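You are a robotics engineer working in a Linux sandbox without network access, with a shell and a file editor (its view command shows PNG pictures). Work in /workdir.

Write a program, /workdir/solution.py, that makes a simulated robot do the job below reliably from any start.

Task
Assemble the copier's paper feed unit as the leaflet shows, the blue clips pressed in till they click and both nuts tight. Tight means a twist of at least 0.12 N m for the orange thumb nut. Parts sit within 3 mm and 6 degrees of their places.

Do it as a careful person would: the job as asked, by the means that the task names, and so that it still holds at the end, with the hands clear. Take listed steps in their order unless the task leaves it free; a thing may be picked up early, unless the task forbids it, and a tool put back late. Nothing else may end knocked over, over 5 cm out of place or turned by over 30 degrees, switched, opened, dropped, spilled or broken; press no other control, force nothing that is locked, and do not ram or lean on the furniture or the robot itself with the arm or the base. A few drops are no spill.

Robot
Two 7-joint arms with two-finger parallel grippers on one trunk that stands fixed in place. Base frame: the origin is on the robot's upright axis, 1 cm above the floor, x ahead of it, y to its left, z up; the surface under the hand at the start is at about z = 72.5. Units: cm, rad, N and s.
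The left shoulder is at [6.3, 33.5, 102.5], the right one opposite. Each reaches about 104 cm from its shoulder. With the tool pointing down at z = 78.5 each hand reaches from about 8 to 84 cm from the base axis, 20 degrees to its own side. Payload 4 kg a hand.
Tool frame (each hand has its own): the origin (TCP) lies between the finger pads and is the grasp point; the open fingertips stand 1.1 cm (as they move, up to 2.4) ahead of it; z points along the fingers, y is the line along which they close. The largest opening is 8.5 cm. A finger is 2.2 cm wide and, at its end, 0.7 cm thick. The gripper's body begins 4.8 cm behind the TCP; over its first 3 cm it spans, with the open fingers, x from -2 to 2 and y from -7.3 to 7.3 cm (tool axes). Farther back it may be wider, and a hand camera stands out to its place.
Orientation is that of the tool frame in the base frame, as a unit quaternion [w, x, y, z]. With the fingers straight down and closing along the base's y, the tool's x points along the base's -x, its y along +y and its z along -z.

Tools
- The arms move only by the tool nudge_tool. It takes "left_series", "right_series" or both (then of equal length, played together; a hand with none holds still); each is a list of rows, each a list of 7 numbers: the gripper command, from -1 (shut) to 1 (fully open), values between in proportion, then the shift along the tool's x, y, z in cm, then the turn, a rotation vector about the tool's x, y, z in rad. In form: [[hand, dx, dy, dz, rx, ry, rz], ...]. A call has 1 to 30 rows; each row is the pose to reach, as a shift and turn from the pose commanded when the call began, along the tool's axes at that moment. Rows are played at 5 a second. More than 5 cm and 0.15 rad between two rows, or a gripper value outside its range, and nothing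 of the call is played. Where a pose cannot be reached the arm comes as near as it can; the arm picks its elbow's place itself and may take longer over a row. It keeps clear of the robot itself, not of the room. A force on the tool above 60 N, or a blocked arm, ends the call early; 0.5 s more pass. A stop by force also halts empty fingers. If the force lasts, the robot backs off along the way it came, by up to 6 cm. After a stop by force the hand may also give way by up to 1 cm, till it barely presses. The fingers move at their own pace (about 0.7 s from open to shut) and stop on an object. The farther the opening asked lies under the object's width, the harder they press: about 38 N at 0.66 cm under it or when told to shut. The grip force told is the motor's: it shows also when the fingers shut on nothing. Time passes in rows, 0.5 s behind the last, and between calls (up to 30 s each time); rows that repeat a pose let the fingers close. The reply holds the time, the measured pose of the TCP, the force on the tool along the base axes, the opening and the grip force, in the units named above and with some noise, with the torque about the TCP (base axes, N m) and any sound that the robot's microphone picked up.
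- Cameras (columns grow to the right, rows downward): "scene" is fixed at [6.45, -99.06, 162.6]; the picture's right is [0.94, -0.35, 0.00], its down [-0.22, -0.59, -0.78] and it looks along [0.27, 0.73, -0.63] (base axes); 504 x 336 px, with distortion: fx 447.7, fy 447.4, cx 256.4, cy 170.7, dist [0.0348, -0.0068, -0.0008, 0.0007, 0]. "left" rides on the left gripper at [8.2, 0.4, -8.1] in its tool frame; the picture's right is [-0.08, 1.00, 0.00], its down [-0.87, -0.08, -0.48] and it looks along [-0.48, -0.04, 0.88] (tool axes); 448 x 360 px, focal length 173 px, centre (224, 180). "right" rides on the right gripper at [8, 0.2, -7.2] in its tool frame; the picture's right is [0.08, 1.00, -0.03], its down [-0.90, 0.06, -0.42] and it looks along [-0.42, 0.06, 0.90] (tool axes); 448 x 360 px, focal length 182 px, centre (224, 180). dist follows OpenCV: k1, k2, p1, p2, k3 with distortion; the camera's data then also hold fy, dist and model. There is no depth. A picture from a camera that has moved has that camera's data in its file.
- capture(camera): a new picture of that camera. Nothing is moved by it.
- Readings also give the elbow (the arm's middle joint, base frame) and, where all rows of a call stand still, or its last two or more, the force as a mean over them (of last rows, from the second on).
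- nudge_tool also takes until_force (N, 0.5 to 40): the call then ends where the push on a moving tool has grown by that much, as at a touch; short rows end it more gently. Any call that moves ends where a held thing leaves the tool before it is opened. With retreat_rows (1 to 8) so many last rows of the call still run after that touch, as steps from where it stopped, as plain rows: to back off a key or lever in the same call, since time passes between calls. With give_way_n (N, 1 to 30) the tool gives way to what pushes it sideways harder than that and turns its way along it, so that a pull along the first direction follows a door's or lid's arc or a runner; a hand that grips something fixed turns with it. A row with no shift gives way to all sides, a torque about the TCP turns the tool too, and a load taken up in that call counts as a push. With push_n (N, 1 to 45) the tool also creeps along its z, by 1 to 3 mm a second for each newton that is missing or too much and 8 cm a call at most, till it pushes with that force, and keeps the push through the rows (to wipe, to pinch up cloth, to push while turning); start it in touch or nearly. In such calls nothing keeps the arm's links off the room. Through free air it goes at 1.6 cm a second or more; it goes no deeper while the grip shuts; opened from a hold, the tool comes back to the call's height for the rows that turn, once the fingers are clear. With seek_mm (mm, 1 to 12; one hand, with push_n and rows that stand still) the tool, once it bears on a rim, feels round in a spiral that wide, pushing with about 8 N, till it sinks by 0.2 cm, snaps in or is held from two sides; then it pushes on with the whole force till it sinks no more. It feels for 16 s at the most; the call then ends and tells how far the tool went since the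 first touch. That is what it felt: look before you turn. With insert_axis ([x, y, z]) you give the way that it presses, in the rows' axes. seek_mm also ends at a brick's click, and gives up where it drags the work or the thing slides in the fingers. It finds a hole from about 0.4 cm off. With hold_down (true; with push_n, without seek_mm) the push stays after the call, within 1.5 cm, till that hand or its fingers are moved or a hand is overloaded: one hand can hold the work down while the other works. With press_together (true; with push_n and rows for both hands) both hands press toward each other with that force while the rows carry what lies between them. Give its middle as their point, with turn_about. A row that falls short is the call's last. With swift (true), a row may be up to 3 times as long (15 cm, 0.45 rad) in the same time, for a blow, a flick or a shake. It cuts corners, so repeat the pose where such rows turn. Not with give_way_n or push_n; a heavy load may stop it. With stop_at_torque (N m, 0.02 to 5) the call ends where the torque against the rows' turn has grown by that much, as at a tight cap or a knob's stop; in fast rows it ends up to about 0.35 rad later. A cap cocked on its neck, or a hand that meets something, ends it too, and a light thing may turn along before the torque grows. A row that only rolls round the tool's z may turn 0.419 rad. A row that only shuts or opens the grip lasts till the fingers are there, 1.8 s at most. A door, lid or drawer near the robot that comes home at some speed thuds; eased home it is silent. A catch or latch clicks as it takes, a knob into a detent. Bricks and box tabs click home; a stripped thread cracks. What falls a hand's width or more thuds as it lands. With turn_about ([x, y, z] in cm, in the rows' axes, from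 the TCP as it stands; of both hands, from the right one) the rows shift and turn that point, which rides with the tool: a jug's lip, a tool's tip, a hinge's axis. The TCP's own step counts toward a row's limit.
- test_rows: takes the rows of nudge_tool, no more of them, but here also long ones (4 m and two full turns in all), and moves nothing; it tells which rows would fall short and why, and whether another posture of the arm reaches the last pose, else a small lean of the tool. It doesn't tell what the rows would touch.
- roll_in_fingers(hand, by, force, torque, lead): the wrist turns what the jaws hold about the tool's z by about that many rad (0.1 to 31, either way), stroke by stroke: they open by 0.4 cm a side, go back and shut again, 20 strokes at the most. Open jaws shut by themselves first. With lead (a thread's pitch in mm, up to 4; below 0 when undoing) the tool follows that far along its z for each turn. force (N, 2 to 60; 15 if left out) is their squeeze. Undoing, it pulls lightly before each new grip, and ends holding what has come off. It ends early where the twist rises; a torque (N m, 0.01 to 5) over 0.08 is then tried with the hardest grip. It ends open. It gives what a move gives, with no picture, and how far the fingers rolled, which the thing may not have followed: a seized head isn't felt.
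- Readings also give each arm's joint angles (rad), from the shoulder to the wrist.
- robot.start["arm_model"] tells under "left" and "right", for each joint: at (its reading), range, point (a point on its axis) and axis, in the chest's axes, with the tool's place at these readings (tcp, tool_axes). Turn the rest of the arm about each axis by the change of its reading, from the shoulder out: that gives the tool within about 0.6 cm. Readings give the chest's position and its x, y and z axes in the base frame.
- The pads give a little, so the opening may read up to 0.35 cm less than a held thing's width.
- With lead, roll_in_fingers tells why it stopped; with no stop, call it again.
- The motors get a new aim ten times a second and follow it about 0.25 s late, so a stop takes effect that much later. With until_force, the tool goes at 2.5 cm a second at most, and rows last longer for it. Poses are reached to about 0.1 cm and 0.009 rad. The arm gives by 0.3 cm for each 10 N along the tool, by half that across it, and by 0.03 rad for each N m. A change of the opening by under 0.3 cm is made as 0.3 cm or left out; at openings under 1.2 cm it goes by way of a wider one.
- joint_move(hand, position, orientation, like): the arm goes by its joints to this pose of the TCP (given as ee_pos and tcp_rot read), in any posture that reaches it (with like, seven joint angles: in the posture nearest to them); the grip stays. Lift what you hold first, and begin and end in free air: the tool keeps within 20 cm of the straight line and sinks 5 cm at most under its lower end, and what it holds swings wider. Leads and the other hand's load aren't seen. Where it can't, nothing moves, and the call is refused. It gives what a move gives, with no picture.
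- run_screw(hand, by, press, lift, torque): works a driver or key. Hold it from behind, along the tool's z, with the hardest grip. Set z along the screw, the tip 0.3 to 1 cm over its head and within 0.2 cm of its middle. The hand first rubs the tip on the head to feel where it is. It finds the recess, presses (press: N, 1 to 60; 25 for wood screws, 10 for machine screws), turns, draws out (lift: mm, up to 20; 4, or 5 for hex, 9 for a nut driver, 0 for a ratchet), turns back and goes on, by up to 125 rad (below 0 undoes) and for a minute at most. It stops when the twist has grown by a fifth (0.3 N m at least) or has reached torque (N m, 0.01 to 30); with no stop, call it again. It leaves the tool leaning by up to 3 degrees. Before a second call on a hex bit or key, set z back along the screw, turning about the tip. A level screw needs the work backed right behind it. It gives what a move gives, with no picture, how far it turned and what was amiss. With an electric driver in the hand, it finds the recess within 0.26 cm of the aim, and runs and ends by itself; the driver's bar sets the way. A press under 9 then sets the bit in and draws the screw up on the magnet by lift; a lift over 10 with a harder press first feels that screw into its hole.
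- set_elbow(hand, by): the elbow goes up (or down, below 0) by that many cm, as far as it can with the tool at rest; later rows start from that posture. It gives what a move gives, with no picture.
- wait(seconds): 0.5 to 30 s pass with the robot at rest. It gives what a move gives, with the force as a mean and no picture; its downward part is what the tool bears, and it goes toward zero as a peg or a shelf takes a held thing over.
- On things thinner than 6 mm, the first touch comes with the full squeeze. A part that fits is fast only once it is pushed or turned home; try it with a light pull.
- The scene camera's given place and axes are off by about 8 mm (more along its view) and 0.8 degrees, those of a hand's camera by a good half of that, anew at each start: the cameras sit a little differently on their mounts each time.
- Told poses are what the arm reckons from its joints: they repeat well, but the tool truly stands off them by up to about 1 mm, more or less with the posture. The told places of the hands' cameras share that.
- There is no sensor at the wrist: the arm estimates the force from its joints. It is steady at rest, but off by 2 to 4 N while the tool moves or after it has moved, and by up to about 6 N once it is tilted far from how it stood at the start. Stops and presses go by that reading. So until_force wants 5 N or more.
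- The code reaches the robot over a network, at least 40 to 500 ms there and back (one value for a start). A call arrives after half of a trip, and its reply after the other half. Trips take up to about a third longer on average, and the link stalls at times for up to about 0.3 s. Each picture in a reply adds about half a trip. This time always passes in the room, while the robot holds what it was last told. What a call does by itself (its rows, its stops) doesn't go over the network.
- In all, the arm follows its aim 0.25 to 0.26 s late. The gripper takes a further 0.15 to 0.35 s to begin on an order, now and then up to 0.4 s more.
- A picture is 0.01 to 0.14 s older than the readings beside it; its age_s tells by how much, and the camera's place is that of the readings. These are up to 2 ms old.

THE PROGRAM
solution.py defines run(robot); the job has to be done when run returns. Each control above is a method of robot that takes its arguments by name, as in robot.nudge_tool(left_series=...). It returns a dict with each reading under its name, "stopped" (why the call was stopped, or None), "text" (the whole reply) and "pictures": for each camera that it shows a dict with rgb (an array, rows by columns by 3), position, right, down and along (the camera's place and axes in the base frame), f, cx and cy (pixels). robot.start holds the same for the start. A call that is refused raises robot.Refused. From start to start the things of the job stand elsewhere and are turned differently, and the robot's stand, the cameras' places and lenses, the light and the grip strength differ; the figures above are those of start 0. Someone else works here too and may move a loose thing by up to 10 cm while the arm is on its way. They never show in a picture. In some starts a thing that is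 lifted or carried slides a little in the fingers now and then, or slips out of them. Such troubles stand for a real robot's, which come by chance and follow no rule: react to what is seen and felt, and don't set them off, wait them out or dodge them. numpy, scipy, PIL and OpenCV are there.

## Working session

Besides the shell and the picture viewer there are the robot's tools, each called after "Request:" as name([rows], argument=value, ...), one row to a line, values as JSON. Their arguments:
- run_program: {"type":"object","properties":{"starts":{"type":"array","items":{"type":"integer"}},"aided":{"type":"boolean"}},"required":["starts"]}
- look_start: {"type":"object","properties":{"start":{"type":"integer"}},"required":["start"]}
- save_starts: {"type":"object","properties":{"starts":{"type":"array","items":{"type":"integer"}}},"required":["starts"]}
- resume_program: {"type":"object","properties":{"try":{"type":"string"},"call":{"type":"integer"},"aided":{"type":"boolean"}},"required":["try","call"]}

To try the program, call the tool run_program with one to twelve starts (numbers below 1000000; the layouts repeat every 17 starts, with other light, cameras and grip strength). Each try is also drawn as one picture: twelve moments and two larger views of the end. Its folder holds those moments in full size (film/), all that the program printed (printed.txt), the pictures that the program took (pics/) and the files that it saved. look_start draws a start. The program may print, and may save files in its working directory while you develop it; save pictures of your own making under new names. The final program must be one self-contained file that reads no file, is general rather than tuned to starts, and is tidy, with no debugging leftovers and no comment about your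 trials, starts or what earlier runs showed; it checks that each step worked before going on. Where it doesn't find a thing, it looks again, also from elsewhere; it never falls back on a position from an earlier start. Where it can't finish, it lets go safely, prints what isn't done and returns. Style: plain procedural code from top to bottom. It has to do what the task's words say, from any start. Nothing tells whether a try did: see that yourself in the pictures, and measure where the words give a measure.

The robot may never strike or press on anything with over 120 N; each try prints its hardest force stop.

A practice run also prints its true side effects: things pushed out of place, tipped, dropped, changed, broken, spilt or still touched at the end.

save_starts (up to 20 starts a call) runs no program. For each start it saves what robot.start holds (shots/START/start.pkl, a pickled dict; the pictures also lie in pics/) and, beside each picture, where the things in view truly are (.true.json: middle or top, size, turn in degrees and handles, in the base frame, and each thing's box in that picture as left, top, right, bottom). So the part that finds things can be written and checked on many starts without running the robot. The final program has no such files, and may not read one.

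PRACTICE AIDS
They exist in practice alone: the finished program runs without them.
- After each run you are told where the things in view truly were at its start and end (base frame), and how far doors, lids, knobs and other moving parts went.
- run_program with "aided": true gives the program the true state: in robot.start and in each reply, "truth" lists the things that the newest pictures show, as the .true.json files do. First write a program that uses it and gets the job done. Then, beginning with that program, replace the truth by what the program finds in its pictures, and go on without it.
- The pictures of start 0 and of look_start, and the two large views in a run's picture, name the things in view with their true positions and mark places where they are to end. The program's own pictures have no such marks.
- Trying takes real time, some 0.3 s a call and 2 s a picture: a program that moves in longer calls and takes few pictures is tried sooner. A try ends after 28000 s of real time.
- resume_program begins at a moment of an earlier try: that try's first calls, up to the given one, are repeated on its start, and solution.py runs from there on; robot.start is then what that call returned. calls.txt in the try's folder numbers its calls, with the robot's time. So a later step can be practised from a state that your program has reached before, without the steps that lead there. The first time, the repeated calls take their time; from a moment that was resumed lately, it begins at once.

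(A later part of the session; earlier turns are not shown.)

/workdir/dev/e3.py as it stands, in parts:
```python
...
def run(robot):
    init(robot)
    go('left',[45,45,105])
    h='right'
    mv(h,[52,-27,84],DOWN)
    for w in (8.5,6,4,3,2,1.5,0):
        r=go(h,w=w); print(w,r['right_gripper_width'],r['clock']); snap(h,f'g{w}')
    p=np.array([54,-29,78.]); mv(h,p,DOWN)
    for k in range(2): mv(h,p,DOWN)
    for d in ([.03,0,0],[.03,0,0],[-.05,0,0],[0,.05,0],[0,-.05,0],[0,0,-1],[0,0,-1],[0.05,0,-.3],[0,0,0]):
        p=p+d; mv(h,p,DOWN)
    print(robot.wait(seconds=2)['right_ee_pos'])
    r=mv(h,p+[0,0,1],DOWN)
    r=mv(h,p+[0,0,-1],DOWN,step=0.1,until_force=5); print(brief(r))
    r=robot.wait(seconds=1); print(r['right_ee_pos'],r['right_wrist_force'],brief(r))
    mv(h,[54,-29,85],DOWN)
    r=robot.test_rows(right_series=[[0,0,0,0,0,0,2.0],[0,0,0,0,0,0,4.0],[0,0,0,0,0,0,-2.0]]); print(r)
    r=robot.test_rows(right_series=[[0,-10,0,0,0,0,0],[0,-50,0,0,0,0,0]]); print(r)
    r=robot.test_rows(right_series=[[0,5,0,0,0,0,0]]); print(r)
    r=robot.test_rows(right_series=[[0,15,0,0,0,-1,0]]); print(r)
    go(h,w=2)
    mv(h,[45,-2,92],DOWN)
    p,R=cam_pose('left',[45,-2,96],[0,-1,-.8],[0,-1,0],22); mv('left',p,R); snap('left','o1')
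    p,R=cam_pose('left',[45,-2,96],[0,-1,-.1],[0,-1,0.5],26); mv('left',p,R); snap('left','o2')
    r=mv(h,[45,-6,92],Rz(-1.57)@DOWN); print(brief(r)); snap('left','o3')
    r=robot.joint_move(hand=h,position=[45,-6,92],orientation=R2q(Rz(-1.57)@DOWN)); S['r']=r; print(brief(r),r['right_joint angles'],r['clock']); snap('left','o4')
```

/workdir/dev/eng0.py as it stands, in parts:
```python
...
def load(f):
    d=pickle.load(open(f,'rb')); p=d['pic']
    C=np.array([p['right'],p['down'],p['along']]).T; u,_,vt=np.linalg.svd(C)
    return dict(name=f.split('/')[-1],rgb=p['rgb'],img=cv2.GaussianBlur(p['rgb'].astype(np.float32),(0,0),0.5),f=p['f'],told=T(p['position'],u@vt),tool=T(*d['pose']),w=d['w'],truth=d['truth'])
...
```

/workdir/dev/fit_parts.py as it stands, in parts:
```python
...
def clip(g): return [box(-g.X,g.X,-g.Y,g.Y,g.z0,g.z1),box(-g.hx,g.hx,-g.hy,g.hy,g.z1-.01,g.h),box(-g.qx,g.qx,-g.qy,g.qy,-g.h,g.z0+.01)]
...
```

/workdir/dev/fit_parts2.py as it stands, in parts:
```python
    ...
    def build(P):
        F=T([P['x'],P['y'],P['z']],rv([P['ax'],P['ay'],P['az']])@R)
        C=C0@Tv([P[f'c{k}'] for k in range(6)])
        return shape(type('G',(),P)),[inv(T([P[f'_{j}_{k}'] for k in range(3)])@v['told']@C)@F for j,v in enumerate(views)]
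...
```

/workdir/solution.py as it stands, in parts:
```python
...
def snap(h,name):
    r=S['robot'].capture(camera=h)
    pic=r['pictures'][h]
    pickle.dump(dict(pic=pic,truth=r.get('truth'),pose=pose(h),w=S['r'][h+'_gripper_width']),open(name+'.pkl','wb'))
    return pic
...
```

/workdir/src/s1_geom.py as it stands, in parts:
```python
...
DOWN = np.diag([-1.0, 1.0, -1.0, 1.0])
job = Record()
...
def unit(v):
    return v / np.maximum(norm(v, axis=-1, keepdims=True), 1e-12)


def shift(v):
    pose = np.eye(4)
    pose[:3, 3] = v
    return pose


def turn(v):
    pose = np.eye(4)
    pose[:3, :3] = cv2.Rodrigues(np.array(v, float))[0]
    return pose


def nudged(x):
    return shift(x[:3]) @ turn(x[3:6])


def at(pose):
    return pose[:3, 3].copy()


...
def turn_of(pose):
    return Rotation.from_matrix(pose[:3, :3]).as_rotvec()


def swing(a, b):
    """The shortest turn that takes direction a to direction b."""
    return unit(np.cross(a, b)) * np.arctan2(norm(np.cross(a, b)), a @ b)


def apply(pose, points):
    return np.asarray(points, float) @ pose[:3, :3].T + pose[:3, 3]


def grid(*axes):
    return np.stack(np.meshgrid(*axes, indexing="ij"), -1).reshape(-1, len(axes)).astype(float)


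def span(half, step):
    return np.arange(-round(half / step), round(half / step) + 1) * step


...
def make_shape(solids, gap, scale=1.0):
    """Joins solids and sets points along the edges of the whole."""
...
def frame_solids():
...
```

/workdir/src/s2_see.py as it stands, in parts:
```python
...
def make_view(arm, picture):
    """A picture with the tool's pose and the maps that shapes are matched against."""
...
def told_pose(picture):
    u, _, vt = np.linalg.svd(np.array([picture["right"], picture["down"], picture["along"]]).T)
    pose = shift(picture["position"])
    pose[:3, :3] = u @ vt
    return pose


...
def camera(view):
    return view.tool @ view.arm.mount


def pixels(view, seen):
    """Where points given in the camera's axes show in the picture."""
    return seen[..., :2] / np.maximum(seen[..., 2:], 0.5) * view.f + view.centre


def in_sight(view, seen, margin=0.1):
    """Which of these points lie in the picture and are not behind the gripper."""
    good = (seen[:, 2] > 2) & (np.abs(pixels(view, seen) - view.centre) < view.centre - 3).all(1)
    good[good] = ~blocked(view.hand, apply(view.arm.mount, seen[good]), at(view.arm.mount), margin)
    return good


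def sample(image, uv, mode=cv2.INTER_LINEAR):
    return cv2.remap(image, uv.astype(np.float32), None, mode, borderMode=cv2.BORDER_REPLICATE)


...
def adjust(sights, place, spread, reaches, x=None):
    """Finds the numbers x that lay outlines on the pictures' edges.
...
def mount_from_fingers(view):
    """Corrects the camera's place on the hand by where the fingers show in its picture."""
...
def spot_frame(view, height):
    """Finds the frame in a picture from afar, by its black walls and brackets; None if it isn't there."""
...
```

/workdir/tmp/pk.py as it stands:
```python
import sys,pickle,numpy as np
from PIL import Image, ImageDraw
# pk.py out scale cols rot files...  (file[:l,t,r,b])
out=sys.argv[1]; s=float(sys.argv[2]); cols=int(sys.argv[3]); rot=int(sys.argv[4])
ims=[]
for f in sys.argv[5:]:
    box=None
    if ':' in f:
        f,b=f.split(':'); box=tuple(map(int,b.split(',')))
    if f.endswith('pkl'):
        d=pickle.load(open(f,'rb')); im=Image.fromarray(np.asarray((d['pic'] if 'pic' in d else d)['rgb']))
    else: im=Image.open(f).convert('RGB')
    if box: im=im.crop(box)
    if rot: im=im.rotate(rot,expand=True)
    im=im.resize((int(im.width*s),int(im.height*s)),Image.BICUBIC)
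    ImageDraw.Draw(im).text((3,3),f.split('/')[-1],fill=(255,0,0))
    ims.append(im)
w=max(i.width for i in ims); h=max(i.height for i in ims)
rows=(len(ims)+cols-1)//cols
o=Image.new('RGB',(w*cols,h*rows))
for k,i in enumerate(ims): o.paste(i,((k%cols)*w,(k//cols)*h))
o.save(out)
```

```bash
cd /workdir && cat > src/s3_move.py <<'EOF'
# ---------------------------------------------------------------- moving

YAW_STOP = 1.05


class Setback(Exception):
    """A step did not work and has to be tried anew."""


def reading(arm, name):
    return np.array(job.reply[arm.name + "_" + name], float)


def measured(arm):
    pose = shift(reading(arm, "ee_pos"))
    pose[:3, :3] = Rotation.from_quat(np.roll(reading(arm, "tcp_rot"), -1)).as_matrix()
    return pose


def split(pose):
    """Position, lean and yaw of the tool. The yaw is counted so that no path crosses the wrist's stop."""
    lean = swing(-Z, pose[:3, 2])
    flat = turn(-lean) @ pose @ DOWN
    return np.r_[at(pose), lean, YAW_STOP - (YAW_STOP - np.arctan2(flat[1, 0], flat[0, 0])) % (2 * np.pi)]


def path(corners, step=4.5, turn_step=0.14):
    poses = []
    for a, b in zip(map(split, corners), map(split, corners[1:])):
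        angle = np.hypot(b[6] - a[6], norm(b[3:6] - a[3:6])) * (1.4 if norm(b[3:6] - a[3:6]) > 0.05 else 1)
        count = int(max(norm(b[:3] - a[:3]) / step, angle / turn_step)) + 1
        poses += [nudged(x) @ turn(Z * x[6]) @ DOWN for x in np.linspace(a, b, count + 1)[1:]]
    return poses


def series(arm, poses):
    grip = float(np.clip(arm.opening / 4.25 - 1, -1, 1))
    steps = inv(arm.pose) @ np.array(poses)
    return {arm.name + "_series": [[grip, *at(step).tolist(), *turn_of(step).tolist()] for step in steps]}


def play(arm, poses, **options):
    """Moves the tool through the poses and tells whether it got to the last one."""
    for first in range(0, len(poses), 21):
        batch = poses[first:first + 21]
        job.reply = job.robot.nudge_tool(**series(arm, batch), **options)
        error = inv(batch[-1]) @ measured(arm)
        reached = not job.reply["stopped"] and norm(at(error)) < 0.3 and norm(turn_of(error)) < 0.03
        trust = 0.3 if reached and "push_n" not in options else 1.0
        arm.pose = batch[-1] @ nudged(trust * np.r_[at(error), turn_of(error)])
        if not reached:
            return False
    return True


def glide(arm, goal, step=4.5, **options):
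    return play(arm, path([arm.pose, goal], step), **options)


def set_opening(arm, opening):
    arm.opening = opening
    play(arm, [arm.pose] * 2)
    return float(reading(arm, "gripper_width"))


def route(start, goal):
    """The corners of the way from one pose to another: up, across and down."""
    level = job.frame.pose[2, 3] + 14
    return [shift(Z * max(0, level - pose[2, 3])) @ pose for pose in (start, goal)] + [goal]


def stretch(arm, pose):
    """How far the wrist stands from the shoulder."""
    return norm(apply(pose, -30.9 * Z) - arm.shoulder)


def in_range(arm, pose):
    return 25 < stretch(arm, pose) < 73.5 and -5.15 < split(pose)[6] < 0.95


def reachable(arm, corners):
    if not all(in_range(arm, pose) for pose in corners):
        return False
    try:
        return "fall short" not in job.robot.test_rows(**series(arm, path([arm.pose] + corners, 40, 1.3)))["text"]
    except job.robot.Refused:
        return False


def travel(arm, goal):
    if not play(arm, path([arm.pose] + route(arm.pose, goal))):
        raise Setback(f"the {arm.name} hand fell short")


def try_travel(arm, goal):
    return reachable(arm, route(arm.pose, goal)) and play(arm, path([arm.pose] + route(arm.pose, goal)))


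def park(arm):
    if norm(at(arm.pose) - at(arm.home)) > 1:
        play(arm, path([arm.pose] + route(arm.pose, arm.home)))


def make_room(arm):
    for other in job.arms:
        if other is not arm:
            park(other)


def viewpoint(arm, target, yaw, lean, distance, aside=0.0):
    """The tool's pose from which its camera sees the target clear of the fingers."""
    sight = unit(np.array([-0.3, aside, 0.95]))
    return shift(target) @ turn(Z * yaw) @ DOWN @ turn(-Y * lean) @ shift(-at(arm.mount) - distance * sight)


# ---------------------------------------------------------------- calibration

def fit_frame(arm, views, spread, reaches):
    """Fits the camera's mount and the frame's pose and size to pictures taken from several sides."""
    frame, mount, pose = job.frame, arm.mount, job.frame.pose

    def frame_pose(x):
        return pose @ shift(x[6:9]) @ turn(Z * x[9])

    def place(x):
        to_camera, sized = inv(mount @ nudged(x)), frame_pose(x) @ np.diag([1 + x[10]] * 3 + [1])
        return [to_camera] + [to_camera @ inv(view.tool) @ shift(slack) @ sized
                              for view, slack in zip(views, x[11:].reshape(-1, 3))]

    x, agree = adjust([(views[0], finger_outline)] + [(view, frame_outline) for view in views], place,
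                      [0.2, 0.2, 0.3] + [0.015] * 3 + spread + [0.02] * 3 * len(views), reaches)
    arm.mount, frame.pose, frame.scale = mount @ nudged(x), frame_pose(x), frame.scale * (1 + x[10])
    frame.shape = make_shape(frame_solids(), 0.25, frame.scale)
    return agree[1:]


def white_balance(views):
    """The gains that make the frame's steel plate grey."""
    tints = []
    for view in views:
        seen = apply(inv(camera(view)) @ job.frame.pose, grid(span(4, 0.5), 1.8 + span(2, 0.5), [0.6]))
        colours = sample(view.image, pixels(view, seen)[None])[0][in_sight(view, seen)]
        tints += [c.mean() / c for c in colours if 40 < c.min() and c.max() < 235]
    return np.median(tints, 0).astype(np.float32) if tints else np.ones(3, np.float32)


def calibrate(arm, spread):
    """Looks at the frame from all sides; tells whether the pictures agree with it."""
    make_room(arm)
    views = []
    for yaw, lean, distance in ((0, 0, 25), (0, 0.4, 24), (0, -0.25, 21), (-1.57, 0.2, 23), (-3.14, 0, 23),
                                (-4.6, 0.2, 23), (-3.9, 0, 21), (-0.8, 0, 21)):
        if try_travel(arm, viewpoint(arm, at(job.frame.pose) + 2 * Z, yaw, lean, distance)):
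            views.append(snap(arm))
            fit_frame(arm, views, spread, [8, 6, 4, 3, 2] if len(views) == 1 else [4, 2])
    if len(views) < 3:
        return False
    arm.balance = arm.balance * white_balance(views)
    return np.median(fit_frame(arm, views, spread, [2, 1.5, 1.5])) > 0.6


def set_up(robot):
    job.robot, job.reply, job.arms, job.parts = robot, robot.start, [], []
    for name, side in (("right", -1), ("left", 1)):
        arm = Record(name=name, side=side, opening=8.5, balance=np.ones(3, np.float32), held=None)
        arm.pose = measured(arm)
        arm.mount = arm.told_mount = inv(arm.pose) @ told_pose(robot.start["pictures"][name])
        arm.shoulder = (np.array(robot.start["arm_model"][name]["point"][1]) @ robot.start["chest axes"]
                        + robot.start["chest position"])
        arm.home = shift([arm.shoulder[0] + 38, side * 50, arm.pose[2, 3] - 4]) @ turn(-Z * 0.8) @ DOWN
        job.arms.append(arm)
    job.frame = Record(pose=shift(Z * 73.5), scale=0.96, shape=make_shape(frame_solids(), 0.25, 0.96))


def find_frame():
    """Finds the frame, and by it learns how both hand cameras sit."""
    right, left = job.arms
    for arm in job.arms:
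        mount_from_fingers(snap(arm))
    for x, y in ((0, 0), (8, 20), (20, 20), (-4, 20), (8, 35), (8, 5)):
        lookout = shift(np.array(job.robot.start["right_ee_pos"]) + [x, y, 0]) @ DOWN
        if y:
            make_room(right)
            try_travel(right, lookout)
        agree, pose = spot_frame(snap(right), 74.0)
        if agree > 0.55:
            job.frame.pose = pose
            if calibrate(right, [1, 1, 1, 0.05, 0.04]) and calibrate(left, [0.1, 0.1, 0.1, 0.005, 0.001]):
                return True
    return False


EOF
sed -i '/^HANDS = /d' src/s1_geom.py
cat > build.sh <<'EOF'
#!/bin/bash
# build.sh [extra dev files]
cd /workdir; cat src/s*.py "$@" > solution.py; python -m py_compile solution.py && wc -l solution.py
EOF
chmod +x build.sh
cat > dev/dbg.py <<'EOF'

import pickle, time
np.set_printoptions(suppress=True, linewidth=170, precision=3)
job.count = 0
job.tag = ""
def log(*a):
    with open("log.txt", "a") as f: print("%.0f c%d" % (job.reply.get("clock", 0), job.calls), *a, file=f)
def snap(arm):
    r = job.robot.capture(camera=arm.name)
    job.count += 1
    job.truth = r.get("truth") or []
    pickle.dump(dict(pic=r["pictures"][arm.name], truth=job.truth, tag=job.tag, reply={k: v for k, v in job.reply.items() if k not in ("pictures", "truth")},
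                     arm={k: v for k, v in vars(arm).items() if k != "held"}, frame=(job.frame.pose, job.frame.scale),
                     held=arm.held and {k: v for k, v in vars(arm.held).items() if k not in ("shape", "views")},
                     parts=[{k: v for k, v in vars(p).items() if k not in ("shape", "views")} for p in job.parts]), open("v%03d.pkl" % job.count, "wb"))
    v = make_view(arm, r["pictures"][arm.name]); v.n = job.count
    return v
job.calls = 0
class Counted:
    def __init__(self, robot): self.r = robot; self.start = robot.start; self.Refused = robot.Refused
    def __getattr__(self, name):
        def f(**kw):
            job.calls += 1
            r = getattr(self.r, name)(**kw)
            if name in ("nudge_tool", "roll_in_fingers", "wait"):
                h = kw.get("hand") or ("left" if "left_series" in kw else "right")
                opts = {k: v for k, v in kw.items() if "series" not in k}
                extra = {k: v for k, v in r.items() if v and not k.startswith(("left_", "right_", "chest")) and "joints allow" not in k and k not in ("text", "clock", "pictures", "truth")}
                with open("moves.txt", "a") as o:
                    print(job.calls, r.get("clock"), h[0], name[:5], len(kw.get(h + "_series", [])), opts or "", np.round(apply(inv(job.frame.pose), r[h + "_ee_pos"]), 2), "F", r[h + "_wrist_force"], "w", r[h + "_gripper_width"], r[h + "_gripper_force"], extra or "", file=o)
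            elif name == "test_rows" and "fall short" in r["text"]:
                with open("moves.txt", "a") as o: print(job.calls, "test", r["text"][:170], file=o)
            return r
        return f
EOF
cat > dev/x1.py <<'EOF'
_ff = fit_frame
def fit_frame(arm, views, spread, reaches):
    t = time.process_time(); a = _ff(arm, views, spread, reaches)
    e = inv(arm.told_mount) @ arm.mount
    log(arm.name, len(views), a.round(2), at(e), turn_of(e), at(job.frame.pose), turn_of(job.frame.pose)[2].round(4), round(job.frame.scale, 4), round(time.process_time() - t, 1))
    return a
def run(robot):
    set_up(Counted(robot))
    job.tag = "cal"
    print(find_frame(), [a.balance for a in job.arms])
    job.tag = "survey"
    for arm in job.arms[::-1]:
        make_room(arm)
        for i, x in enumerate((7, 21, 35)):
            for y in (-17, -3, 11)[::1 if i % 2 == 0 else -1]:
                target = apply(job.frame.pose, [-arm.side * x, y, 0])
                out = unit((target - arm.shoulder) * [1, 1, 0]); far = norm((target - arm.shoulder)[:2])
                yaw = np.arctan2(out[1], out[0]) * 0
                for lean in (0, 0.25, -0.25, 0.5, -0.5, -0.75):
                    if try_travel(arm, viewpoint(arm, target, yaw, lean, 22)):
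                        snap(arm); log(arm.name, x, y, lean); break
                else: log("no view", arm.name, x, y)
    pickle.dump(dict(arms=[vars(a) for a in job.arms], frame=(job.frame.pose, job.frame.scale)), open("state.pkl", "wb"))
EOF
./build.sh dev/dbg.py dev/x1.py
```

```text
671 solution.py
```

Request:
run_program(starts=[0,13], aided=true)

```text
start 0: the program ran to its end; ended at 117 s after 108 calls; force stops 0; side effects: none; picture: runs/008_start0/film.png
truly, at the start (base frame, cm): pad spring middle [42.1, 3.9, 73.7], turned 156.0 degrees; cork separation pad middle [41.3, -5.4, 74.2], turned -84.0 degrees; white bearing middle [34.9, -2.3, 74.0], turned 171.0 degrees; white bearing middle [46.3, 20.3, 74.0], turned -160.0 degrees; white bearing middle [37.6, -9.5, 74.0], turned -149.0 degrees; white bearing middle [38.2, -32.0, 74.0], turned -6.0 degrees; green pick roller shaft middle [57.8, 26.0, 75.8], turned -84.0 degrees; black transport roller shaft middle [63.5, -25.7, 75.8], turned -84.0 degrees; paper guide middle [51.1, 25.0, 74.6], turned -91.0 degrees; blue bearing clip middle [32.9, 12.5, 73.8], turned 41.0 degrees; blue bearing clip middle [38.3, 4.0, 73.8], turned 144.0 degrees; blue bearing clip middle [42.2, -34.9, 73.8], turned -105.0 degrees; orange thumb nut middle [58.5, 5.8, 73.8], turned 35.0 degrees; orange thumb nut middle [40.0, -20.9, 73.8], turned -166.0 degrees; feed unit frame middle [51.5, -0.4, 76.4], turned -84.0 degrees; feed unit job board middle [50.1, -0.6, 74.3], turned -84.0 degrees
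truly, at the end (base frame, cm): cork separation pad middle [41.3, -5.4, 74.2], turned -84.0 degrees; white bearing middle [46.3, 20.3, 74.0], turned -160.0 degrees; white bearing middle [37.6, -9.5, 74.0], turned -149.0 degrees; white bearing middle [38.2, -32.0, 74.0], turned -6.0 degrees; green pick roller shaft middle [57.8, 26.0, 75.8], turned -84.0 degrees; black transport roller shaft middle [63.5, -25.7, 75.8], turned -84.0 degrees; paper guide middle [51.1, 25.0, 74.6], turned -91.0 degrees; blue bearing clip middle [33.2, 28.7, 73.8], turned -97.0 degrees; blue bearing clip middle [42.2, -34.9, 73.8], turned -105.0 degrees; orange thumb nut middle [40.0, -20.9, 73.8], turned -166.0 degrees; feed unit leaflet middle [79.7, 0.0, 85.8], turned -84.0 degrees; feed unit frame middle [51.5, -0.4, 76.4], turned -84.0 degrees; feed unit job board middle [50.1, -0.6, 74.3], turned -84.0 degrees
True [array([0.963, 1.019, 1.02 ], dtype=float32), array([1.014, 0.966, 1.018], dtype=float32)]

start 13: the program ran to its end; ended at 245 s after 194 calls; force stops 0; side effects: none; picture: runs/008_start13/film.png
truly, at the start (base frame, cm): pad spring middle [60.3, 6.2, 75.2], turned -45.0 degrees; cork separation pad middle [57.1, -3.8, 75.7], turned -96.0 degrees; white bearing middle [55.0, 18.9, 75.5], turned -65.0 degrees; white bearing middle [56.2, 11.6, 75.5], turned -169.0 degrees; white bearing middle [74.8, -9.7, 75.5], turned 20.0 degrees; white bearing middle [67.8, -34.6, 75.5], turned 120.0 degrees; green pick roller shaft middle [79.1, 22.1, 77.3], turned 84.0 degrees; black transport roller shaft middle [73.5, -27.4, 77.3], turned -96.0 degrees; paper guide middle [72.0, 21.1, 76.1], turned -96.0 degrees; blue bearing clip middle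 [55.7, 30.0, 75.3], turned 177.0 degrees; blue bearing clip middle [82.0, -0.3, 75.3], turned -172.0 degrees; blue bearing clip middle [68.6, -25.6, 75.3], turned -28.0 degrees; blue bearing clip middle [60.1, -25.5, 75.6], turned 2.0 degrees; orange thumb nut middle [49.5, -12.9, 75.4], turned 172.0 degrees; orange thumb nut middle [59.9, -15.0, 75.4], turned 93.0 degrees; feed unit frame middle [67.6, -1.3, 77.8], turned -96.0 degrees
truly, at the end (base frame, cm): pad spring middle [60.3, 6.2, 75.2], turned -45.0 degrees; white bearing middle [55.0, 18.9, 75.5], turned -65.0 degrees; white bearing middle [56.2, 11.6, 75.5], turned -169.0 degrees; white bearing middle [67.8, -34.6, 75.5], turned 120.0 degrees; green pick roller shaft middle [79.1, 22.1, 77.3], turned 84.0 degrees; black transport roller shaft middle [73.5, -27.4, 77.3], turned -96.0 degrees; paper guide middle [72.0, 21.1, 76.1], turned -96.0 degrees; blue bearing clip middle [55.7, 30.0, 75.3], turned 177.0 degrees; blue bearing clip middle [68.6, -25.6, 75.3], turned -28.0 degrees; blue bearing clip middle [60.1, -25.5, 75.6], turned 2.0 degrees; feed unit leaflet middle [93.7, -6.0, 87.4], turned -98.0 degrees; feed unit frame middle [67.6, -1.3, 77.8], turned -96.0 degrees; feed unit job board middle [66.3, -1.1, 75.8], turned -96.0 degrees
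False [array([0.978, 0.981, 1.047], dtype=float32), array([1., 1., 1.], dtype=float32)]
```

```bash
cd /workdir; cat runs/008_start0/log.txt | cut -c1-190; grep test runs/008_start0/moves.txt | head; head -22 runs/008_start13/log.txt | cut -c1-190; grep test runs/008_start13/moves.txt | head -5
```

```text
6 c7 right 1 [1.] [-0.008  0.211 -2.121] [ 0.003 -0.001 -0.004] [51.459 -0.398 73.435] -1.4624 0.9568 0.1
9 c10 right 2 [1.   0.99] [ 0.002  0.211 -2.12 ] [ 0.003 -0.001 -0.004] [51.551 -0.409 73.112] -1.4624 0.9688 0.1
12 c13 right 3 [1.   0.99 1.  ] [ 0.006  0.216 -2.122] [ 0.004 -0.002 -0.004] [51.545 -0.413 73.11 ] -1.4628 0.9689 0.1
17 c16 right 4 [1.   0.99 1.   0.99] [ 0.008  0.243 -2.133] [ 0.006 -0.003 -0.005] [51.526 -0.448 73.107] -1.4618 0.9693 0.1
22 c19 right 5 [1.   0.99 1.   0.99 0.99] [ 0.015  0.247 -2.131] [ 0.007 -0.004 -0.006] [51.522 -0.473 73.087] -1.4616 0.97 0.1
26 c22 right 6 [1.   0.99 1.   0.99 0.99 1.  ] [ 0.012  0.239 -2.128] [ 0.006 -0.004 -0.006] [51.526 -0.478 73.085] -1.4615 0.97 0.1
29 c25 right 7 [1.   0.99 1.   0.98 0.99 1.   0.99] [ 0.014  0.233 -2.123] [ 0.005 -0.004 -0.006] [51.529 -0.478 73.101] -1.4619 0.9694 0.1
36 c29 right 8 [1.   0.99 1.   0.98 0.99 1.   0.99 1.  ] [ 0.008  0.232 -2.122] [ 0.005 -0.003 -0.007] [51.528 -0.478 73.103] -1.4616 0.9693 0.2
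36 c29 right 8 [1.   0.99 1.   0.98 0.99 1.   0.99 1.  ] [ 0.007  0.232 -2.122] [ 0.005 -0.003 -0.007] [51.528 -0.479 73.103] -1.4615 0.9693 0.2
44 c33 left 1 [0.99] [-0.077 -0.062 -0.094] [ 0.001  0.006 -0.001] [51.484 -0.412 73.09 ] -1.4641 0.9693 0.1
46 c36 left 2 [0.99 0.98] [-0.064 -0.072 -0.094] [-0.     0.005 -0.001] [51.516 -0.428 73.085] -1.4645 0.969 0.1
52 c40 left 3 [0.98 0.99 1.  ] [-0.053 -0.04  -0.101] [ 0.002  0.004 -0.001] [51.482 -0.435 73.082] -1.4651 0.969 0.1
56 c43 left 4 [0.98 0.99 1.   0.9 ] [-0.037 -0.041 -0.099] [ 0.002  0.003 -0.001] [51.479 -0.452 73.079] -1.4658 0.9691 0.1
61 c46 left 5 [0.98 0.99 1.   0.9  0.99] [-0.036 -0.038 -0.099] [ 0.002  0.002 -0.001] [51.481 -0.453 73.074] -1.4662 0.9693 0.1
64 c49 left 6 [0.98 0.99 0.99 0.9  0.99 0.97] [-0.029 -0.041 -0.099] [ 0.002  0.002 -0.   ] [51.48  -0.458 73.076] -1.4666 0.9693 0.1
71 c53 left 7 [0.99 0.99 0.99 0.91 0.99 0.97 0.99] [-0.036 -0.046 -0.098] [ 0.002  0.002 -0.001] [51.483 -0.455 73.081] -1.4661 0.9692 0.1
71 c53 left 7 [0.99 0.99 0.99 0.91 0.98 0.97 0.99] [-0.037 -0.045 -0.1  ] [ 0.002  0.002 -0.001] [51.483 -0.455 73.083] -1.4659 0.9691 0.2
74 c56 left 7 -17 0
76 c59 left 7 -3 0
78 c62 left 7 11 0
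80 c65 left 21 11 0
83 c68 left 21 -3 0
85 c71 left 21 -17 0
87 c74 left 35 -17 0
89 c77 left 35 -3 0
92 c80 left 35 11 0
98 c84 right 7 -17 0
101 c87 right 7 -3 0
103 c90 right 7 11 0
106 c93 right 21 11 0
108 c96 right 21 -3 0
110 c99 right 21 -17 0
112 c102 right 35 -17 0
115 c105 right 35 -3 0
117 c108 right 35 11 0
37 test left hand would fall short: row 2, 3 (row 2: joint 7 at its end (1 is at the shoulder); short by 2.4 cm and 0.14 rad; another posture of the arm reaches the last pose)
8 c7 right 1 [0.98] [ 0.092 -0.287 -0.063] [0.004 0.    0.003] [68.565 -1.299 73.504] -1.6841 0.9805 0.1
16 c11 right 2 [0.98 0.18] [ 0.165 -0.288 -0.071] [ 0.004 -0.005  0.004] [68.6   -1.373 73.413] -1.6876 0.9822 0.1
21 c14 right 3 [0.93 0.16 0.12] [ 0.129 -0.074 -0.179] [ 0.025 -0.003  0.002] [68.518 -1.333 73.133] -1.6859 0.9964 0.1
24 c17 right 4 [0.96 0.37 0.35 0.36] [ 0.111 -0.217 -0.102] [ 0.011 -0.001  0.003] [68.005 -1.273 74.155] -1.6841 0.9464 0.1
31 c21 right 5 [0.98 0.94 0.97 0.95 0.98] [ 0.118 -0.248 -0.085] [ 0.007 -0.002  0.003] [67.648 -1.285 74.606] -1.6854 0.9263 0.1
31 c21 right 5 [0.98 0.93 0.97 0.94 0.98] [ 0.124 -0.248 -0.085] [ 0.007 -0.002  0.003] [67.647 -1.284 74.614] -1.6858 0.9258 0.1
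40 c25 left 1 [0.86] [ 0.077  0.48  -0.385] [ 0.005  0.002 -0.003] [67.65  -1.204 74.548] -1.6842 0.9257 0.1
42 c28 left 2 [0.84 0.78] [ 0.033  0.456 -0.381] [ 0.003  0.005 -0.004] [67.709 -1.176 74.547] -1.6828 0.9253 0.1
56 c39 right 1 [1.] [ 0.137 -0.248 -0.108] [ 0.007 -0.003  0.005] [67.61  -1.276 74.64 ] -1.6865 0.9261 0.1
58 c42 right 2 [1.   0.99] [ 0.121 -0.269 -0.096] [ 0.005 -0.001  0.005] [67.664 -1.27  74.597] -1.6867 0.927 0.1
67 c46 right 3 [1.   0.98 0.92] [ 0.124 -0.252 -0.105] [ 0.007 -0.002  0.005] [67.642 -1.273 74.582] -1.6868 0.9274 0.1
72 c49 right 4 [1.   0.99 0.93 0.99] [ 0.123 -0.235 -0.112] [ 0.008 -0.002  0.005] [67.646 -1.277 74.529] -1.687 0.9296 0.1
75 c52 right 5 [1.   0.99 0.92 0.99 0.96] [ 0.128 -0.241 -0.109] [ 0.008 -0.002  0.005] [67.644 -1.282 74.555] -1.6873 0.9289 0.1
82 c56 right 6 [1.   0.99 0.92 0.99 0.97 0.99] [ 0.126 -0.249 -0.104] [ 0.007 -0.002  0.005] [67.645 -1.276 74.577] -1.687 0.9281 0.1
82 c56 right 6 [1.   0.99 0.92 0.99 0.96 0.98] [ 0.123 -0.246 -0.108] [ 0.007 -0.002  0.004] [67.645 -1.276 74.584] -1.6868 0.9279 0.2
92 c62 left 1 [0.75] [ 0.101  0.481 -0.369] [ 0.005 -0.001 -0.004] [67.758 -1.263 74.488] -1.6857 0.9275 0.1
107 c75 right 1 [1.] [ 0.125 -0.227 -0.115] [ 0.009 -0.002  0.004] [67.607 -1.29  74.472] -1.6861 0.9329 0.1
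110 c78 right 2 [1.   0.99] [ 0.107 -0.276 -0.091] [ 0.004 -0.     0.004] [67.645 -1.26  74.666] -1.686 0.9247 0.1
119 c82 right 3 [1.   0.99 0.94] [ 0.133 -0.267 -0.099] [ 0.005 -0.002  0.005] [67.644 -1.283 74.638] -1.6872 0.9256 0.1
123 c85 right 4 [1.   0.99 0.94 0.98] [ 0.133 -0.244 -0.109] [ 0.007 -0.002  0.005] [67.653 -1.285 74.56 ] -1.6874 0.9288 0.1
126 c88 right 5 [1.   0.99 0.93 0.97 0.95] [ 0.139 -0.244 -0.11 ] [ 0.007 -0.003  0.005] [67.649 -1.285 74.563] -1.6879 0.9287 0.1
133 c92 right 6 [1.   0.99 0.94 0.97 0.95 0.98] [ 0.139 -0.249 -0.107] [ 0.007 -0.003  0.005] [67.651 -1.28  74.579] -1.6877 0.9282 0.1
29 test left hand would fall short: row 3, 4 (row 3: joint 7 at its end (1 is at the shoulder); short by 2.2 cm and 0.576 rad; another posture of the arm reaches the last pose)
30 test left hand would fall short: row 3, 4, 5, 6 (row 3: joint 7 at its end (1 is at the shoulder); short by 0.7 cm and 0.454 rad; another posture of the arm reaches the last p
31 test left hand would fall short: row 3, 4, 5, 6 (row 3: joint 7 at its end (1 is at the shoulder); short by 0.4 cm and 0.401 rad; another posture of the arm reaches the last p
63 test left hand would fall short: row 3, 4 (row 3: joint 7 at its end (1 is at the shoulder); short by 2.2 cm and 0.576 rad; another posture of the arm reaches the last pose)
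64 test left hand would fall short: row 3, 4, 5, 6 (row 3: joint 7 at its end (1 is at the shoulder); short by 0.7 cm and 0.454 rad; another posture of the arm reaches the last p
```

```bash
cd /workdir && python - <<'EOF'
p='src/s3_move.py'; t=open(p).read()
t=t.replace('''YAW_STOP = 1.05


''','')
t=t.replace('''def split(pose):
    """Position, lean and yaw of the tool. The yaw is counted so that no path crosses the wrist's stop."""
    lean = swing(-Z, pose[:3, 2])
    flat = turn(-lean) @ pose @ DOWN
    return np.r_[at(pose), lean, YAW_STOP - (YAW_STOP - np.arctan2(flat[1, 0], flat[0, 0])) % (2 * np.pi)]


def path(corners, step=4.5, turn_step=0.14):
    poses = []
    for a, b in zip(map(split, corners), map(split, corners[1:])):
''','''def wrist(arm, pose):
    """Where the wrist stands from the shoulder."""
    return apply(pose, -30.9 * Z) - arm.shoulder


def split(arm, pose):
    """Position, lean and yaw of the tool. The yaw is counted so that no path crosses the wrist's stop."""
    lean, stop = swing(-Z, pose[:3, 2]), heading(wrist(arm, pose))
    return np.r_[at(pose), lean, stop - (stop - heading((turn(-lean) @ pose @ DOWN)[:3, 0])) % (2 * np.pi)]


def path(arm, corners, step=4.5, turn_step=0.14):
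    poses, corners = [], [split(arm, pose) for pose in [arm.pose] + corners]
    for a, b in zip(corners, corners[1:]):
''')
t=t.replace('path([arm.pose, goal], step)','path(arm, [goal], step)').replace('path([arm.pose] + ','path(arm, ')
t=t.replace('''def stretch(arm, pose):
    """How far the wrist stands from the shoulder."""
    return norm(apply(pose, -30.9 * Z) - arm.shoulder)


def in_range(arm, pose):
    return 25 < stretch(arm, pose) < 73.5 and -5.15 < split(pose)[6] < 0.95
''','''def twist(arm, pose):
    """How far the wrist is rolled from the middle of its range."""
    return abs(heading(wrist(arm, pose)) - split(arm, pose)[6] - np.pi)


def in_range(arm, pose):
    return 25 < norm(wrist(arm, pose)) < 73.5 and twist(arm, pose) < 2.9
''')
t=t.replace('''((0, 0, 25), (0, 0.4, 24), (0, -0.25, 21), (-1.57, 0.2, 23), (-3.14, 0, 23),
                                (-4.6, 0.2, 23), (-3.9, 0, 21), (-0.8, 0, 21)):
        if try_travel(arm, viewpoint(arm, at(job.frame.pose) + 2 * Z, yaw, lean, distance)):
            views.append(snap(arm))
            fit_frame(arm, views, spread, [8, 6, 4, 3, 2] if len(views) == 1 else [4, 2])''','''((0, 0.05, 25), (0, 0.35, 24), (0.8, 0.1, 21), (1.57, 0.25, 23), (3.14, -0.3, 22),
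                                (3.14, 0.1, 23), (4.7, -0.05, 22)):
        if try_travel(arm, viewpoint(arm, at(job.frame.pose) + 2 * Z, arm.side * yaw, lean, distance)):
            views.append(snap(arm))
            fit_frame(arm, views, spread, [10, 8, 6, 4, 3, 2])''')
t=t.replace('''@ turn(-Z * 0.8) @ DOWN''','''@ turn(Z * np.pi) @ DOWN''')
t=t.replace('''    for arm in job.arms:
        mount_from_fingers(snap(arm))
    for x, y in ((0, 0), (8, 20), (20, 20), (-4, 20), (8, 35), (8, 5)):
        lookout = shift(np.array(job.robot.start["right_ee_pos"]) + [x, y, 0]) @ DOWN
        if y:
            make_room(right)
            try_travel(right, lookout)
        agree, pose = spot_frame(snap(right), 74.0)
        if agree > 0.55:
            job.frame.pose = pose
            if calibrate(right, [1, 1, 1, 0.05, 0.04]) and calibrate(left, [0.1, 0.1, 0.1, 0.005, 0.001]):
                return True
    return False
''','''    for arm in (left, right):
        view = snap(arm)
        mount_from_fingers(view)
        unwind(arm)
    for x, y in ((55, -5), (45, 10), (65, 10), (45, -20), (65, -20), (55, 0)):
        agree, pose = spot_frame(view, 74.0)
        if agree > 0.55:
            job.frame.pose = pose
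            if calibrate(right, [1, 1, 1, 0.05, 0.04]) and calibrate(left, [0.1, 0.1, 0.1, 0.005, 0.001]):
                return True
        make_room(right)
        try_travel(right, viewpoint(right, [x, y, 74], -np.pi / 2, 0, 32))
        view = snap(right)
    return False
''')
t=t.replace('''def park(arm):''','''def unwind(arm):
    """Rolls the wrist away from its stop."""
    model = job.robot.start["arm_model"][arm.name]
    way = -np.sign(reading(arm, "joint angles")[6] * np.dot(model["axis"][6], model["tool_axes"][2]))
    play(arm, [arm.pose @ turn(Z * way * angle) for angle in (0.3, 0.6)])


def park(arm):''')
open(p,'w').write(t)
p='src/s1_geom.py'; t=open(p).read()
t=t.replace('''def apply(pose, points):''','''def heading(v):
    return np.arctan2(v[1], v[0])


def apply(pose, points):''')
open(p,'w').write(t)
p='dev/x1.py'; t=open(p).read()
t=t.replace('''yaw = np.arctan2(out[1], out[0]) * 0''','yaw = np.pi')
open(p,'w').write(t)
EOF
python - <<'EOF'
import pickle,os,numpy as np
for s in sorted(map(int,os.listdir('/workdir/shots')))[:22]:
    st=pickle.load(open(f'/workdir/shots/{s}/start.pkl','rb')); print(s,*[(st[h+'_ee_pos'],st[h+'_joint angles'][6],st[h+'_joint angles'][5]) for h in ('left','right')])
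EOF
./build.sh dev/dbg.py dev/x1.py
```

```text
0 ([56.32, 36.67, 99.93], -2.58, 1.449) ([49.86, -21.65, 99.83], 2.503, 1.302)
1 ([53.16, 11.26, 99.18], 2.421, 1.351) ([41.66, -34.91, 107.59], 2.552, 1.567)
2 ([47.26, 26.84, 106.55], 2.852, 1.4) ([51.13, -18.25, 102.0], 2.519, 1.37)
3 ([49.56, 22.31, 103.98], 2.606, 1.386) ([50.77, -19.42, 98.76], 2.478, 1.283)
4 ([53.59, 32.34, 102.96], -2.726, 1.452) ([44.17, -12.93, 106.28], 2.431, 1.419)
5 ([49.32, 59.86, 99.29], -2.372, 1.312) ([37.62, 0.86, 105.04], 2.325, 1.389)
6 ([50.55, 20.01, 104.42], 2.56, 1.424) ([48.24, -25.03, 103.88], 2.484, 1.435)
7 ([49.81, 38.06, 102.5], -2.836, 1.307) ([37.57, -1.59, 105.14], 2.335, 1.375)
8 ([49.8, 21.76, 104.76], 2.478, 1.463) ([52.3, -14.78, 100.93], 2.492, 1.36)
9 ([50.77, 19.52, 98.32], 2.393, 1.311) ([43.36, -15.43, 105.6], 2.501, 1.377)
10 ([46.89, 27.54, 103.82], 2.36, 1.518) ([43.58, -14.92, 105.63], 2.508, 1.377)
11 ([50.19, 20.8, 102.53], 2.545, 1.368) ([48.76, -24.05, 103.68], 2.625, 1.37)
12 ([42.18, 18.44, 107.48], 2.655, 1.403) ([49.91, -21.47, 101.54], 2.412, 1.398)
13 ([47.23, 26.88, 104.58], 2.882, 1.335) ([44.28, -12.42, 105.79], 2.41, 1.412)
14 ([47.95, 40.41, 100.03], -2.756, 1.222) ([37.56, 1.84, 100.63], 2.302, 1.267)
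15 ([51.08, 36.4, 100.64], -2.644, 1.339) ([53.37, -10.13, 100.77], 2.473, 1.386)
16 ([47.73, 26.01, 107.58], 2.875, 1.431) ([45.18, -8.72, 104.8], 2.457, 1.389)
17 ([47.08, 27.06, 103.19], 2.826, 1.3) ([51.17, -18.29, 102.24], 2.52, 1.372)
18 ([45.68, 5.11, 101.52], 2.426, 1.321) ([44.97, -30.54, 107.25], 2.519, 1.541)
19 ([48.77, 24.1, 99.6], 2.609, 1.25) ([53.35, -10.38, 99.77], 2.463, 1.36)
22 ([44.63, 44.04, 106.99], -2.751, 1.398) ([37.45, 4.21, 103.41], 2.272, 1.374)
25 ([49.57, 22.29, 98.92], 2.611, 1.232) ([49.5, -22.38, 99.51], 2.564, 1.267)
684 solution.py
```

Request:
run_program(starts=[0,13,8], aided=true)

```text
start 0: the program ran to its end; ended at 116 s after 104 calls; force stops 0; side effects: none; picture: runs/009_start0/film.png
truly, at the start (base frame, cm): pad spring middle [42.1, 3.9, 73.7], turned 156.0 degrees; cork separation pad middle [41.3, -5.4, 74.2], turned -84.0 degrees; white bearing middle [34.9, -2.3, 74.0], turned 171.0 degrees; white bearing middle [46.3, 20.3, 74.0], turned -160.0 degrees; white bearing middle [37.6, -9.5, 74.0], turned -149.0 degrees; white bearing middle [38.2, -32.0, 74.0], turned -6.0 degrees; green pick roller shaft middle [57.8, 26.0, 75.8], turned -84.0 degrees; black transport roller shaft middle [63.5, -25.7, 75.8], turned -84.0 degrees; paper guide middle [51.1, 25.0, 74.6], turned -91.0 degrees; blue bearing clip middle [32.9, 12.5, 73.8], turned 41.0 degrees; blue bearing clip middle [38.3, 4.0, 73.8], turned 144.0 degrees; blue bearing clip middle [42.2, -34.9, 73.8], turned -105.0 degrees; orange thumb nut middle [58.5, 5.8, 73.8], turned 35.0 degrees; orange thumb nut middle [40.0, -20.9, 73.8], turned -166.0 degrees; feed unit frame middle [51.5, -0.4, 76.4], turned -84.0 degrees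; feed unit job board middle [50.1, -0.6, 74.3], turned -84.0 degrees
truly, at the end (base frame, cm): pad spring middle [42.1, 3.9, 73.7], turned 156.0 degrees; cork separation pad middle [41.3, -5.4, 74.2], turned -84.0 degrees; white bearing middle [34.9, -2.3, 74.0], turned 171.0 degrees; white bearing middle [46.3, 20.3, 74.0], turned -160.0 degrees; white bearing middle [37.6, -9.5, 74.0], turned -149.0 degrees; white bearing middle [38.2, -32.0, 74.0], turned -6.0 degrees; green pick roller shaft middle [57.8, 26.0, 75.8], turned -84.0 degrees; black transport roller shaft middle [63.5, -25.7, 75.8], turned -84.0 degrees; paper guide middle [51.1, 25.0, 74.6], turned -91.0 degrees; blue bearing clip middle [32.9, 12.5, 73.8], turned 41.0 degrees; blue bearing clip middle [33.2, 28.7, 73.8], turned -97.0 degrees; blue bearing clip middle [38.3, 4.0, 73.8], turned 144.0 degrees; blue bearing clip middle [42.2, -34.9, 73.8], turned -105.0 degrees; orange thumb nut middle [58.5, 5.8, 73.8], turned 35.0 degrees; orange thumb nut middle [40.0, -20.9, 73.8], turned -166.0 degrees; feed unit leaflet middle [79.7, 0.0, 85.8], turned -84.0 degrees
True [array([0.963, 1.019, 1.021], dtype=float32), array([1.013, 0.964, 1.025], dtype=float32)]

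start 13: the program ran to its end; ended at 102 s after 91 calls; force stops 0; side effects: none; picture: runs/009_start13/film.png
truly, at the start (base frame, cm): pad spring middle [60.3, 6.2, 75.2], turned -45.0 degrees; cork separation pad middle [57.1, -3.8, 75.7], turned -96.0 degrees; white bearing middle [55.0, 18.9, 75.5], turned -65.0 degrees; white bearing middle [56.2, 11.6, 75.5], turned -169.0 degrees; white bearing middle [74.8, -9.7, 75.5], turned 20.0 degrees; white bearing middle [67.8, -34.6, 75.5], turned 120.0 degrees; green pick roller shaft middle [79.1, 22.1, 77.3], turned 84.0 degrees; black transport roller shaft middle [73.5, -27.4, 77.3], turned -96.0 degrees; paper guide middle [72.0, 21.1, 76.1], turned -96.0 degrees; blue bearing clip middle [55.7, 30.0, 75.3], turned 177.0 degrees; blue bearing clip middle [82.0, -0.3, 75.3], turned -172.0 degrees; blue bearing clip middle [68.6, -25.6, 75.3], turned -28.0 degrees; blue bearing clip middle [60.1, -25.5, 75.6], turned 2.0 degrees; orange thumb nut middle [49.5, -12.9, 75.4], turned 172.0 degrees; orange thumb nut middle [59.9, -15.0, 75.4], turned 93.0 degrees; feed unit frame middle [67.6, -1.3, 77.8], turned -96.0 degrees
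truly, at the end (base frame, cm): cork separation pad middle [57.1, -3.8, 75.7], turned -96.0 degrees; white bearing middle [56.2, 11.6, 75.5], turned -169.0 degrees; white bearing middle [74.8, -9.7, 75.5], turned 20.0 degrees; white bearing middle [67.8, -34.6, 75.5], turned 120.0 degrees; green pick roller shaft middle [79.1, 22.1, 77.3], turned 84.0 degrees; black transport roller shaft middle [73.5, -27.4, 77.3], turned -96.0 degrees; paper guide middle [72.0, 21.1, 76.1], turned -96.0 degrees; blue bearing clip middle [82.0, -0.3, 75.3], turned -172.0 degrees; blue bearing clip middle [68.6, -25.6, 75.3], turned -28.0 degrees; blue bearing clip middle [60.1, -25.5, 75.6], turned 2.0 degrees; orange thumb nut middle [49.5, -12.9, 75.4], turned 172.0 degrees; orange thumb nut middle [59.9, -15.0, 75.4], turned 93.0 degrees; feed unit leaflet middle [93.7, -6.0, 87.4], turned -98.0 degrees; feed unit frame middle [67.6, -1.3, 77.8], turned -96.0 degrees; feed unit job board middle [66.3, -1.1, 75.8], turned -96.0 degrees
True [array([0.978, 0.98 , 1.045], dtype=float32), array([0.956, 1.002, 1.047], dtype=float32)]

start 8: the program ran to its end; ended at 107 s after 104 calls; force stops 0; side effects: none; picture: runs/009_start8/film.png
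truly, at the start (base frame, cm): pad spring middle [42.0, -2.4, 74.5], turned 62.0 degrees; cork separation pad middle [39.3, -6.8, 75.0], turned -85.0 degrees; white bearing middle [29.8, 8.4, 74.2], turned 92.0 degrees; white bearing middle [29.8, 0.3, 74.1], turned -31.0 degrees; white bearing middle [41.6, -24.8, 74.8], turned -112.0 degrees; white bearing middle [51.2, -23.1, 74.8], turned 129.0 degrees; green pick roller shaft middle [56.5, 23.7, 76.6], turned 95.0 degrees; black transport roller shaft middle [60.6, -27.5, 76.6], turned -85.0 degrees; paper guide middle [49.6, 21.3, 75.3], turned -85.0 degrees; blue bearing clip middle [32.8, 6.8, 74.6], turned 148.0 degrees; blue bearing clip middle [31.3, 16.1, 74.6], turned -61.0 degrees; blue bearing clip middle [38.4, -25.9, 74.6], turned 10.0 degrees; blue bearing clip middle [60.9, -9.7, 74.6], turned -164.0 degrees; orange thumb nut middle [56.6, -35.4, 74.6], turned -9.0 degrees; orange thumb nut middle [33.3, -4.0, 74.6], turned 86.0 degrees; feed unit frame middle [49.5, -2.2, 77.1], turned -85.0 degrees
truly, at the end (base frame, cm): pad spring middle [42.0, -2.4, 74.5], turned 62.0 degrees; cork separation pad middle [39.3, -6.8, 75.0], turned -85.0 degrees; white bearing middle [29.8, 8.4, 74.2], turned 92.0 degrees; white bearing middle [29.8, 0.3, 74.1], turned -31.0 degrees; white bearing middle [41.6, -24.8, 74.8], turned -112.0 degrees; white bearing middle [51.2, -23.1, 74.8], turned 129.0 degrees; green pick roller shaft middle [56.5, 23.7, 76.6], turned 95.0 degrees; black transport roller shaft middle [60.6, -27.5, 76.6], turned -85.0 degrees; paper guide middle [49.6, 21.3, 75.3], turned -85.0 degrees; blue bearing clip middle [32.8, 6.8, 74.6], turned 148.0 degrees; blue bearing clip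 middle [31.3, 16.1, 74.6], turned -61.0 degrees; blue bearing clip middle [38.4, -25.9, 74.6], turned 10.0 degrees; blue bearing clip middle [60.9, -9.7, 74.6], turned -164.0 degrees; orange thumb nut middle [56.6, -35.4, 74.6], turned -9.0 degrees; orange thumb nut middle [33.3, -4.0, 74.6], turned 86.0 degrees; feed unit frame middle [49.5, -2.2, 77.1], turned -85.0 degrees
True [array([1.019, 0.974, 1.006], dtype=float32), array([1.013, 0.946, 1.048], dtype=float32)]
```

```bash
cd /workdir; for s in 0 13 8; do d=runs/009_start$s; grep "\[" $d/log.txt | awk '{k=$3; l[k]=$0} END{for(k in l) print l[k]}' | cut -c1-170; grep -v "\[" $d/log.txt | grep -v " 0$" | tr '\n' ';'; grep test $d/moves.txt | cut -c1-150| head -4; done; ls -la --time-style=full-iso runs/009_start*/v001.pkl runs/009_start*/state.pkl
```

```text
68 c49 left 7 [0.99 0.98 0.99 1.   0.98 0.94 0.99] [-0.041 -0.049 -0.097] [ 0.002  0.003 -0.001] [51.502 -0.476 73.091] -1.4659 0.9686 0.2
33 c26 right 7 [1.   0.97 0.99 1.   1.   0.98 1.  ] [ 0.03   0.245 -2.136] [ 0.007 -0.004 -0.005] [51.53  -0.487 73.075] -1.463 0.9712 0.2
55 c36 left 4 [0.83 0.8  0.85 0.82] [ 0.056  0.461 -0.377] [ 0.003  0.003 -0.004] [67.671 -1.219 74.618] -1.6828 0.9232 0.1
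30 c21 right 5 [0.99 0.97 0.98 0.98 0.99] [ 0.107 -0.28  -0.088] [ 0.004 -0.001  0.004] [67.648 -1.265 74.68 ] -1.6854 0.924 0.1
62 c45 left 7 11 -0.25;65 c48 left 21 11 -0.25;76 c63 left 35 11 -0.25;87 c73 right 7 11 -0.25;64 c49 left 7 [0.98 0.98 0.99 0.99 0.98 0.98 1.  ] [ 0.001 -0.246  1.124] [-0.001  0.004 -0.003] [49.515 -2.134 73.89 ] -1.4914 0.9572 0.2
31 c26 right 7 [0.99 0.98 1.   0.96 0.99 0.98 1.  ] [ 0.125  0.337 -0.052] [-0.002  0.001  0.005] [49.552 -2.143 73.91 ] -1.4915 0.9568 0.2
-rw-r--r-- 1 agent agent   1996 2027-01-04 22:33:17.725420150 +0000 runs/009_start0/state.pkl
-rw-r--r-- 1 agent agent 490877 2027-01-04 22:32:06.205729818 +0000 runs/009_start0/v001.pkl
-rw-r--r-- 1 agent agent   1996 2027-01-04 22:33:01.071954795 +0000 runs/009_start13/state.pkl
-rw-r--r-- 1 agent agent 490874 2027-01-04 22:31:55.498194332 +0000 runs/009_start13/v001.pkl
-rw-r--r-- 1 agent agent   1996 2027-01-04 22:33:05.977772375 +0000 runs/009_start8/state.pkl
-rw-r--r-- 1 agent agent 490859 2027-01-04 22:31:57.823324307 +0000 runs/009_start8/v001.pkl
```

```bash
cd /workdir; d=runs/009_start8; python tmp/pk.py tmp/a.png 1.4 3 0 $(for i in 17 18 19 20 21 22 26 27 31; do echo $d/v0$i.pkl:0,0,448,240; done) runs/009_start13/v012.pkl:0,0,448,240 runs/009_start13/v013.pkl:0,0,448,240 runs/009_start13/v025.pkl:0,0,448,240
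```

```text
(no output)
```

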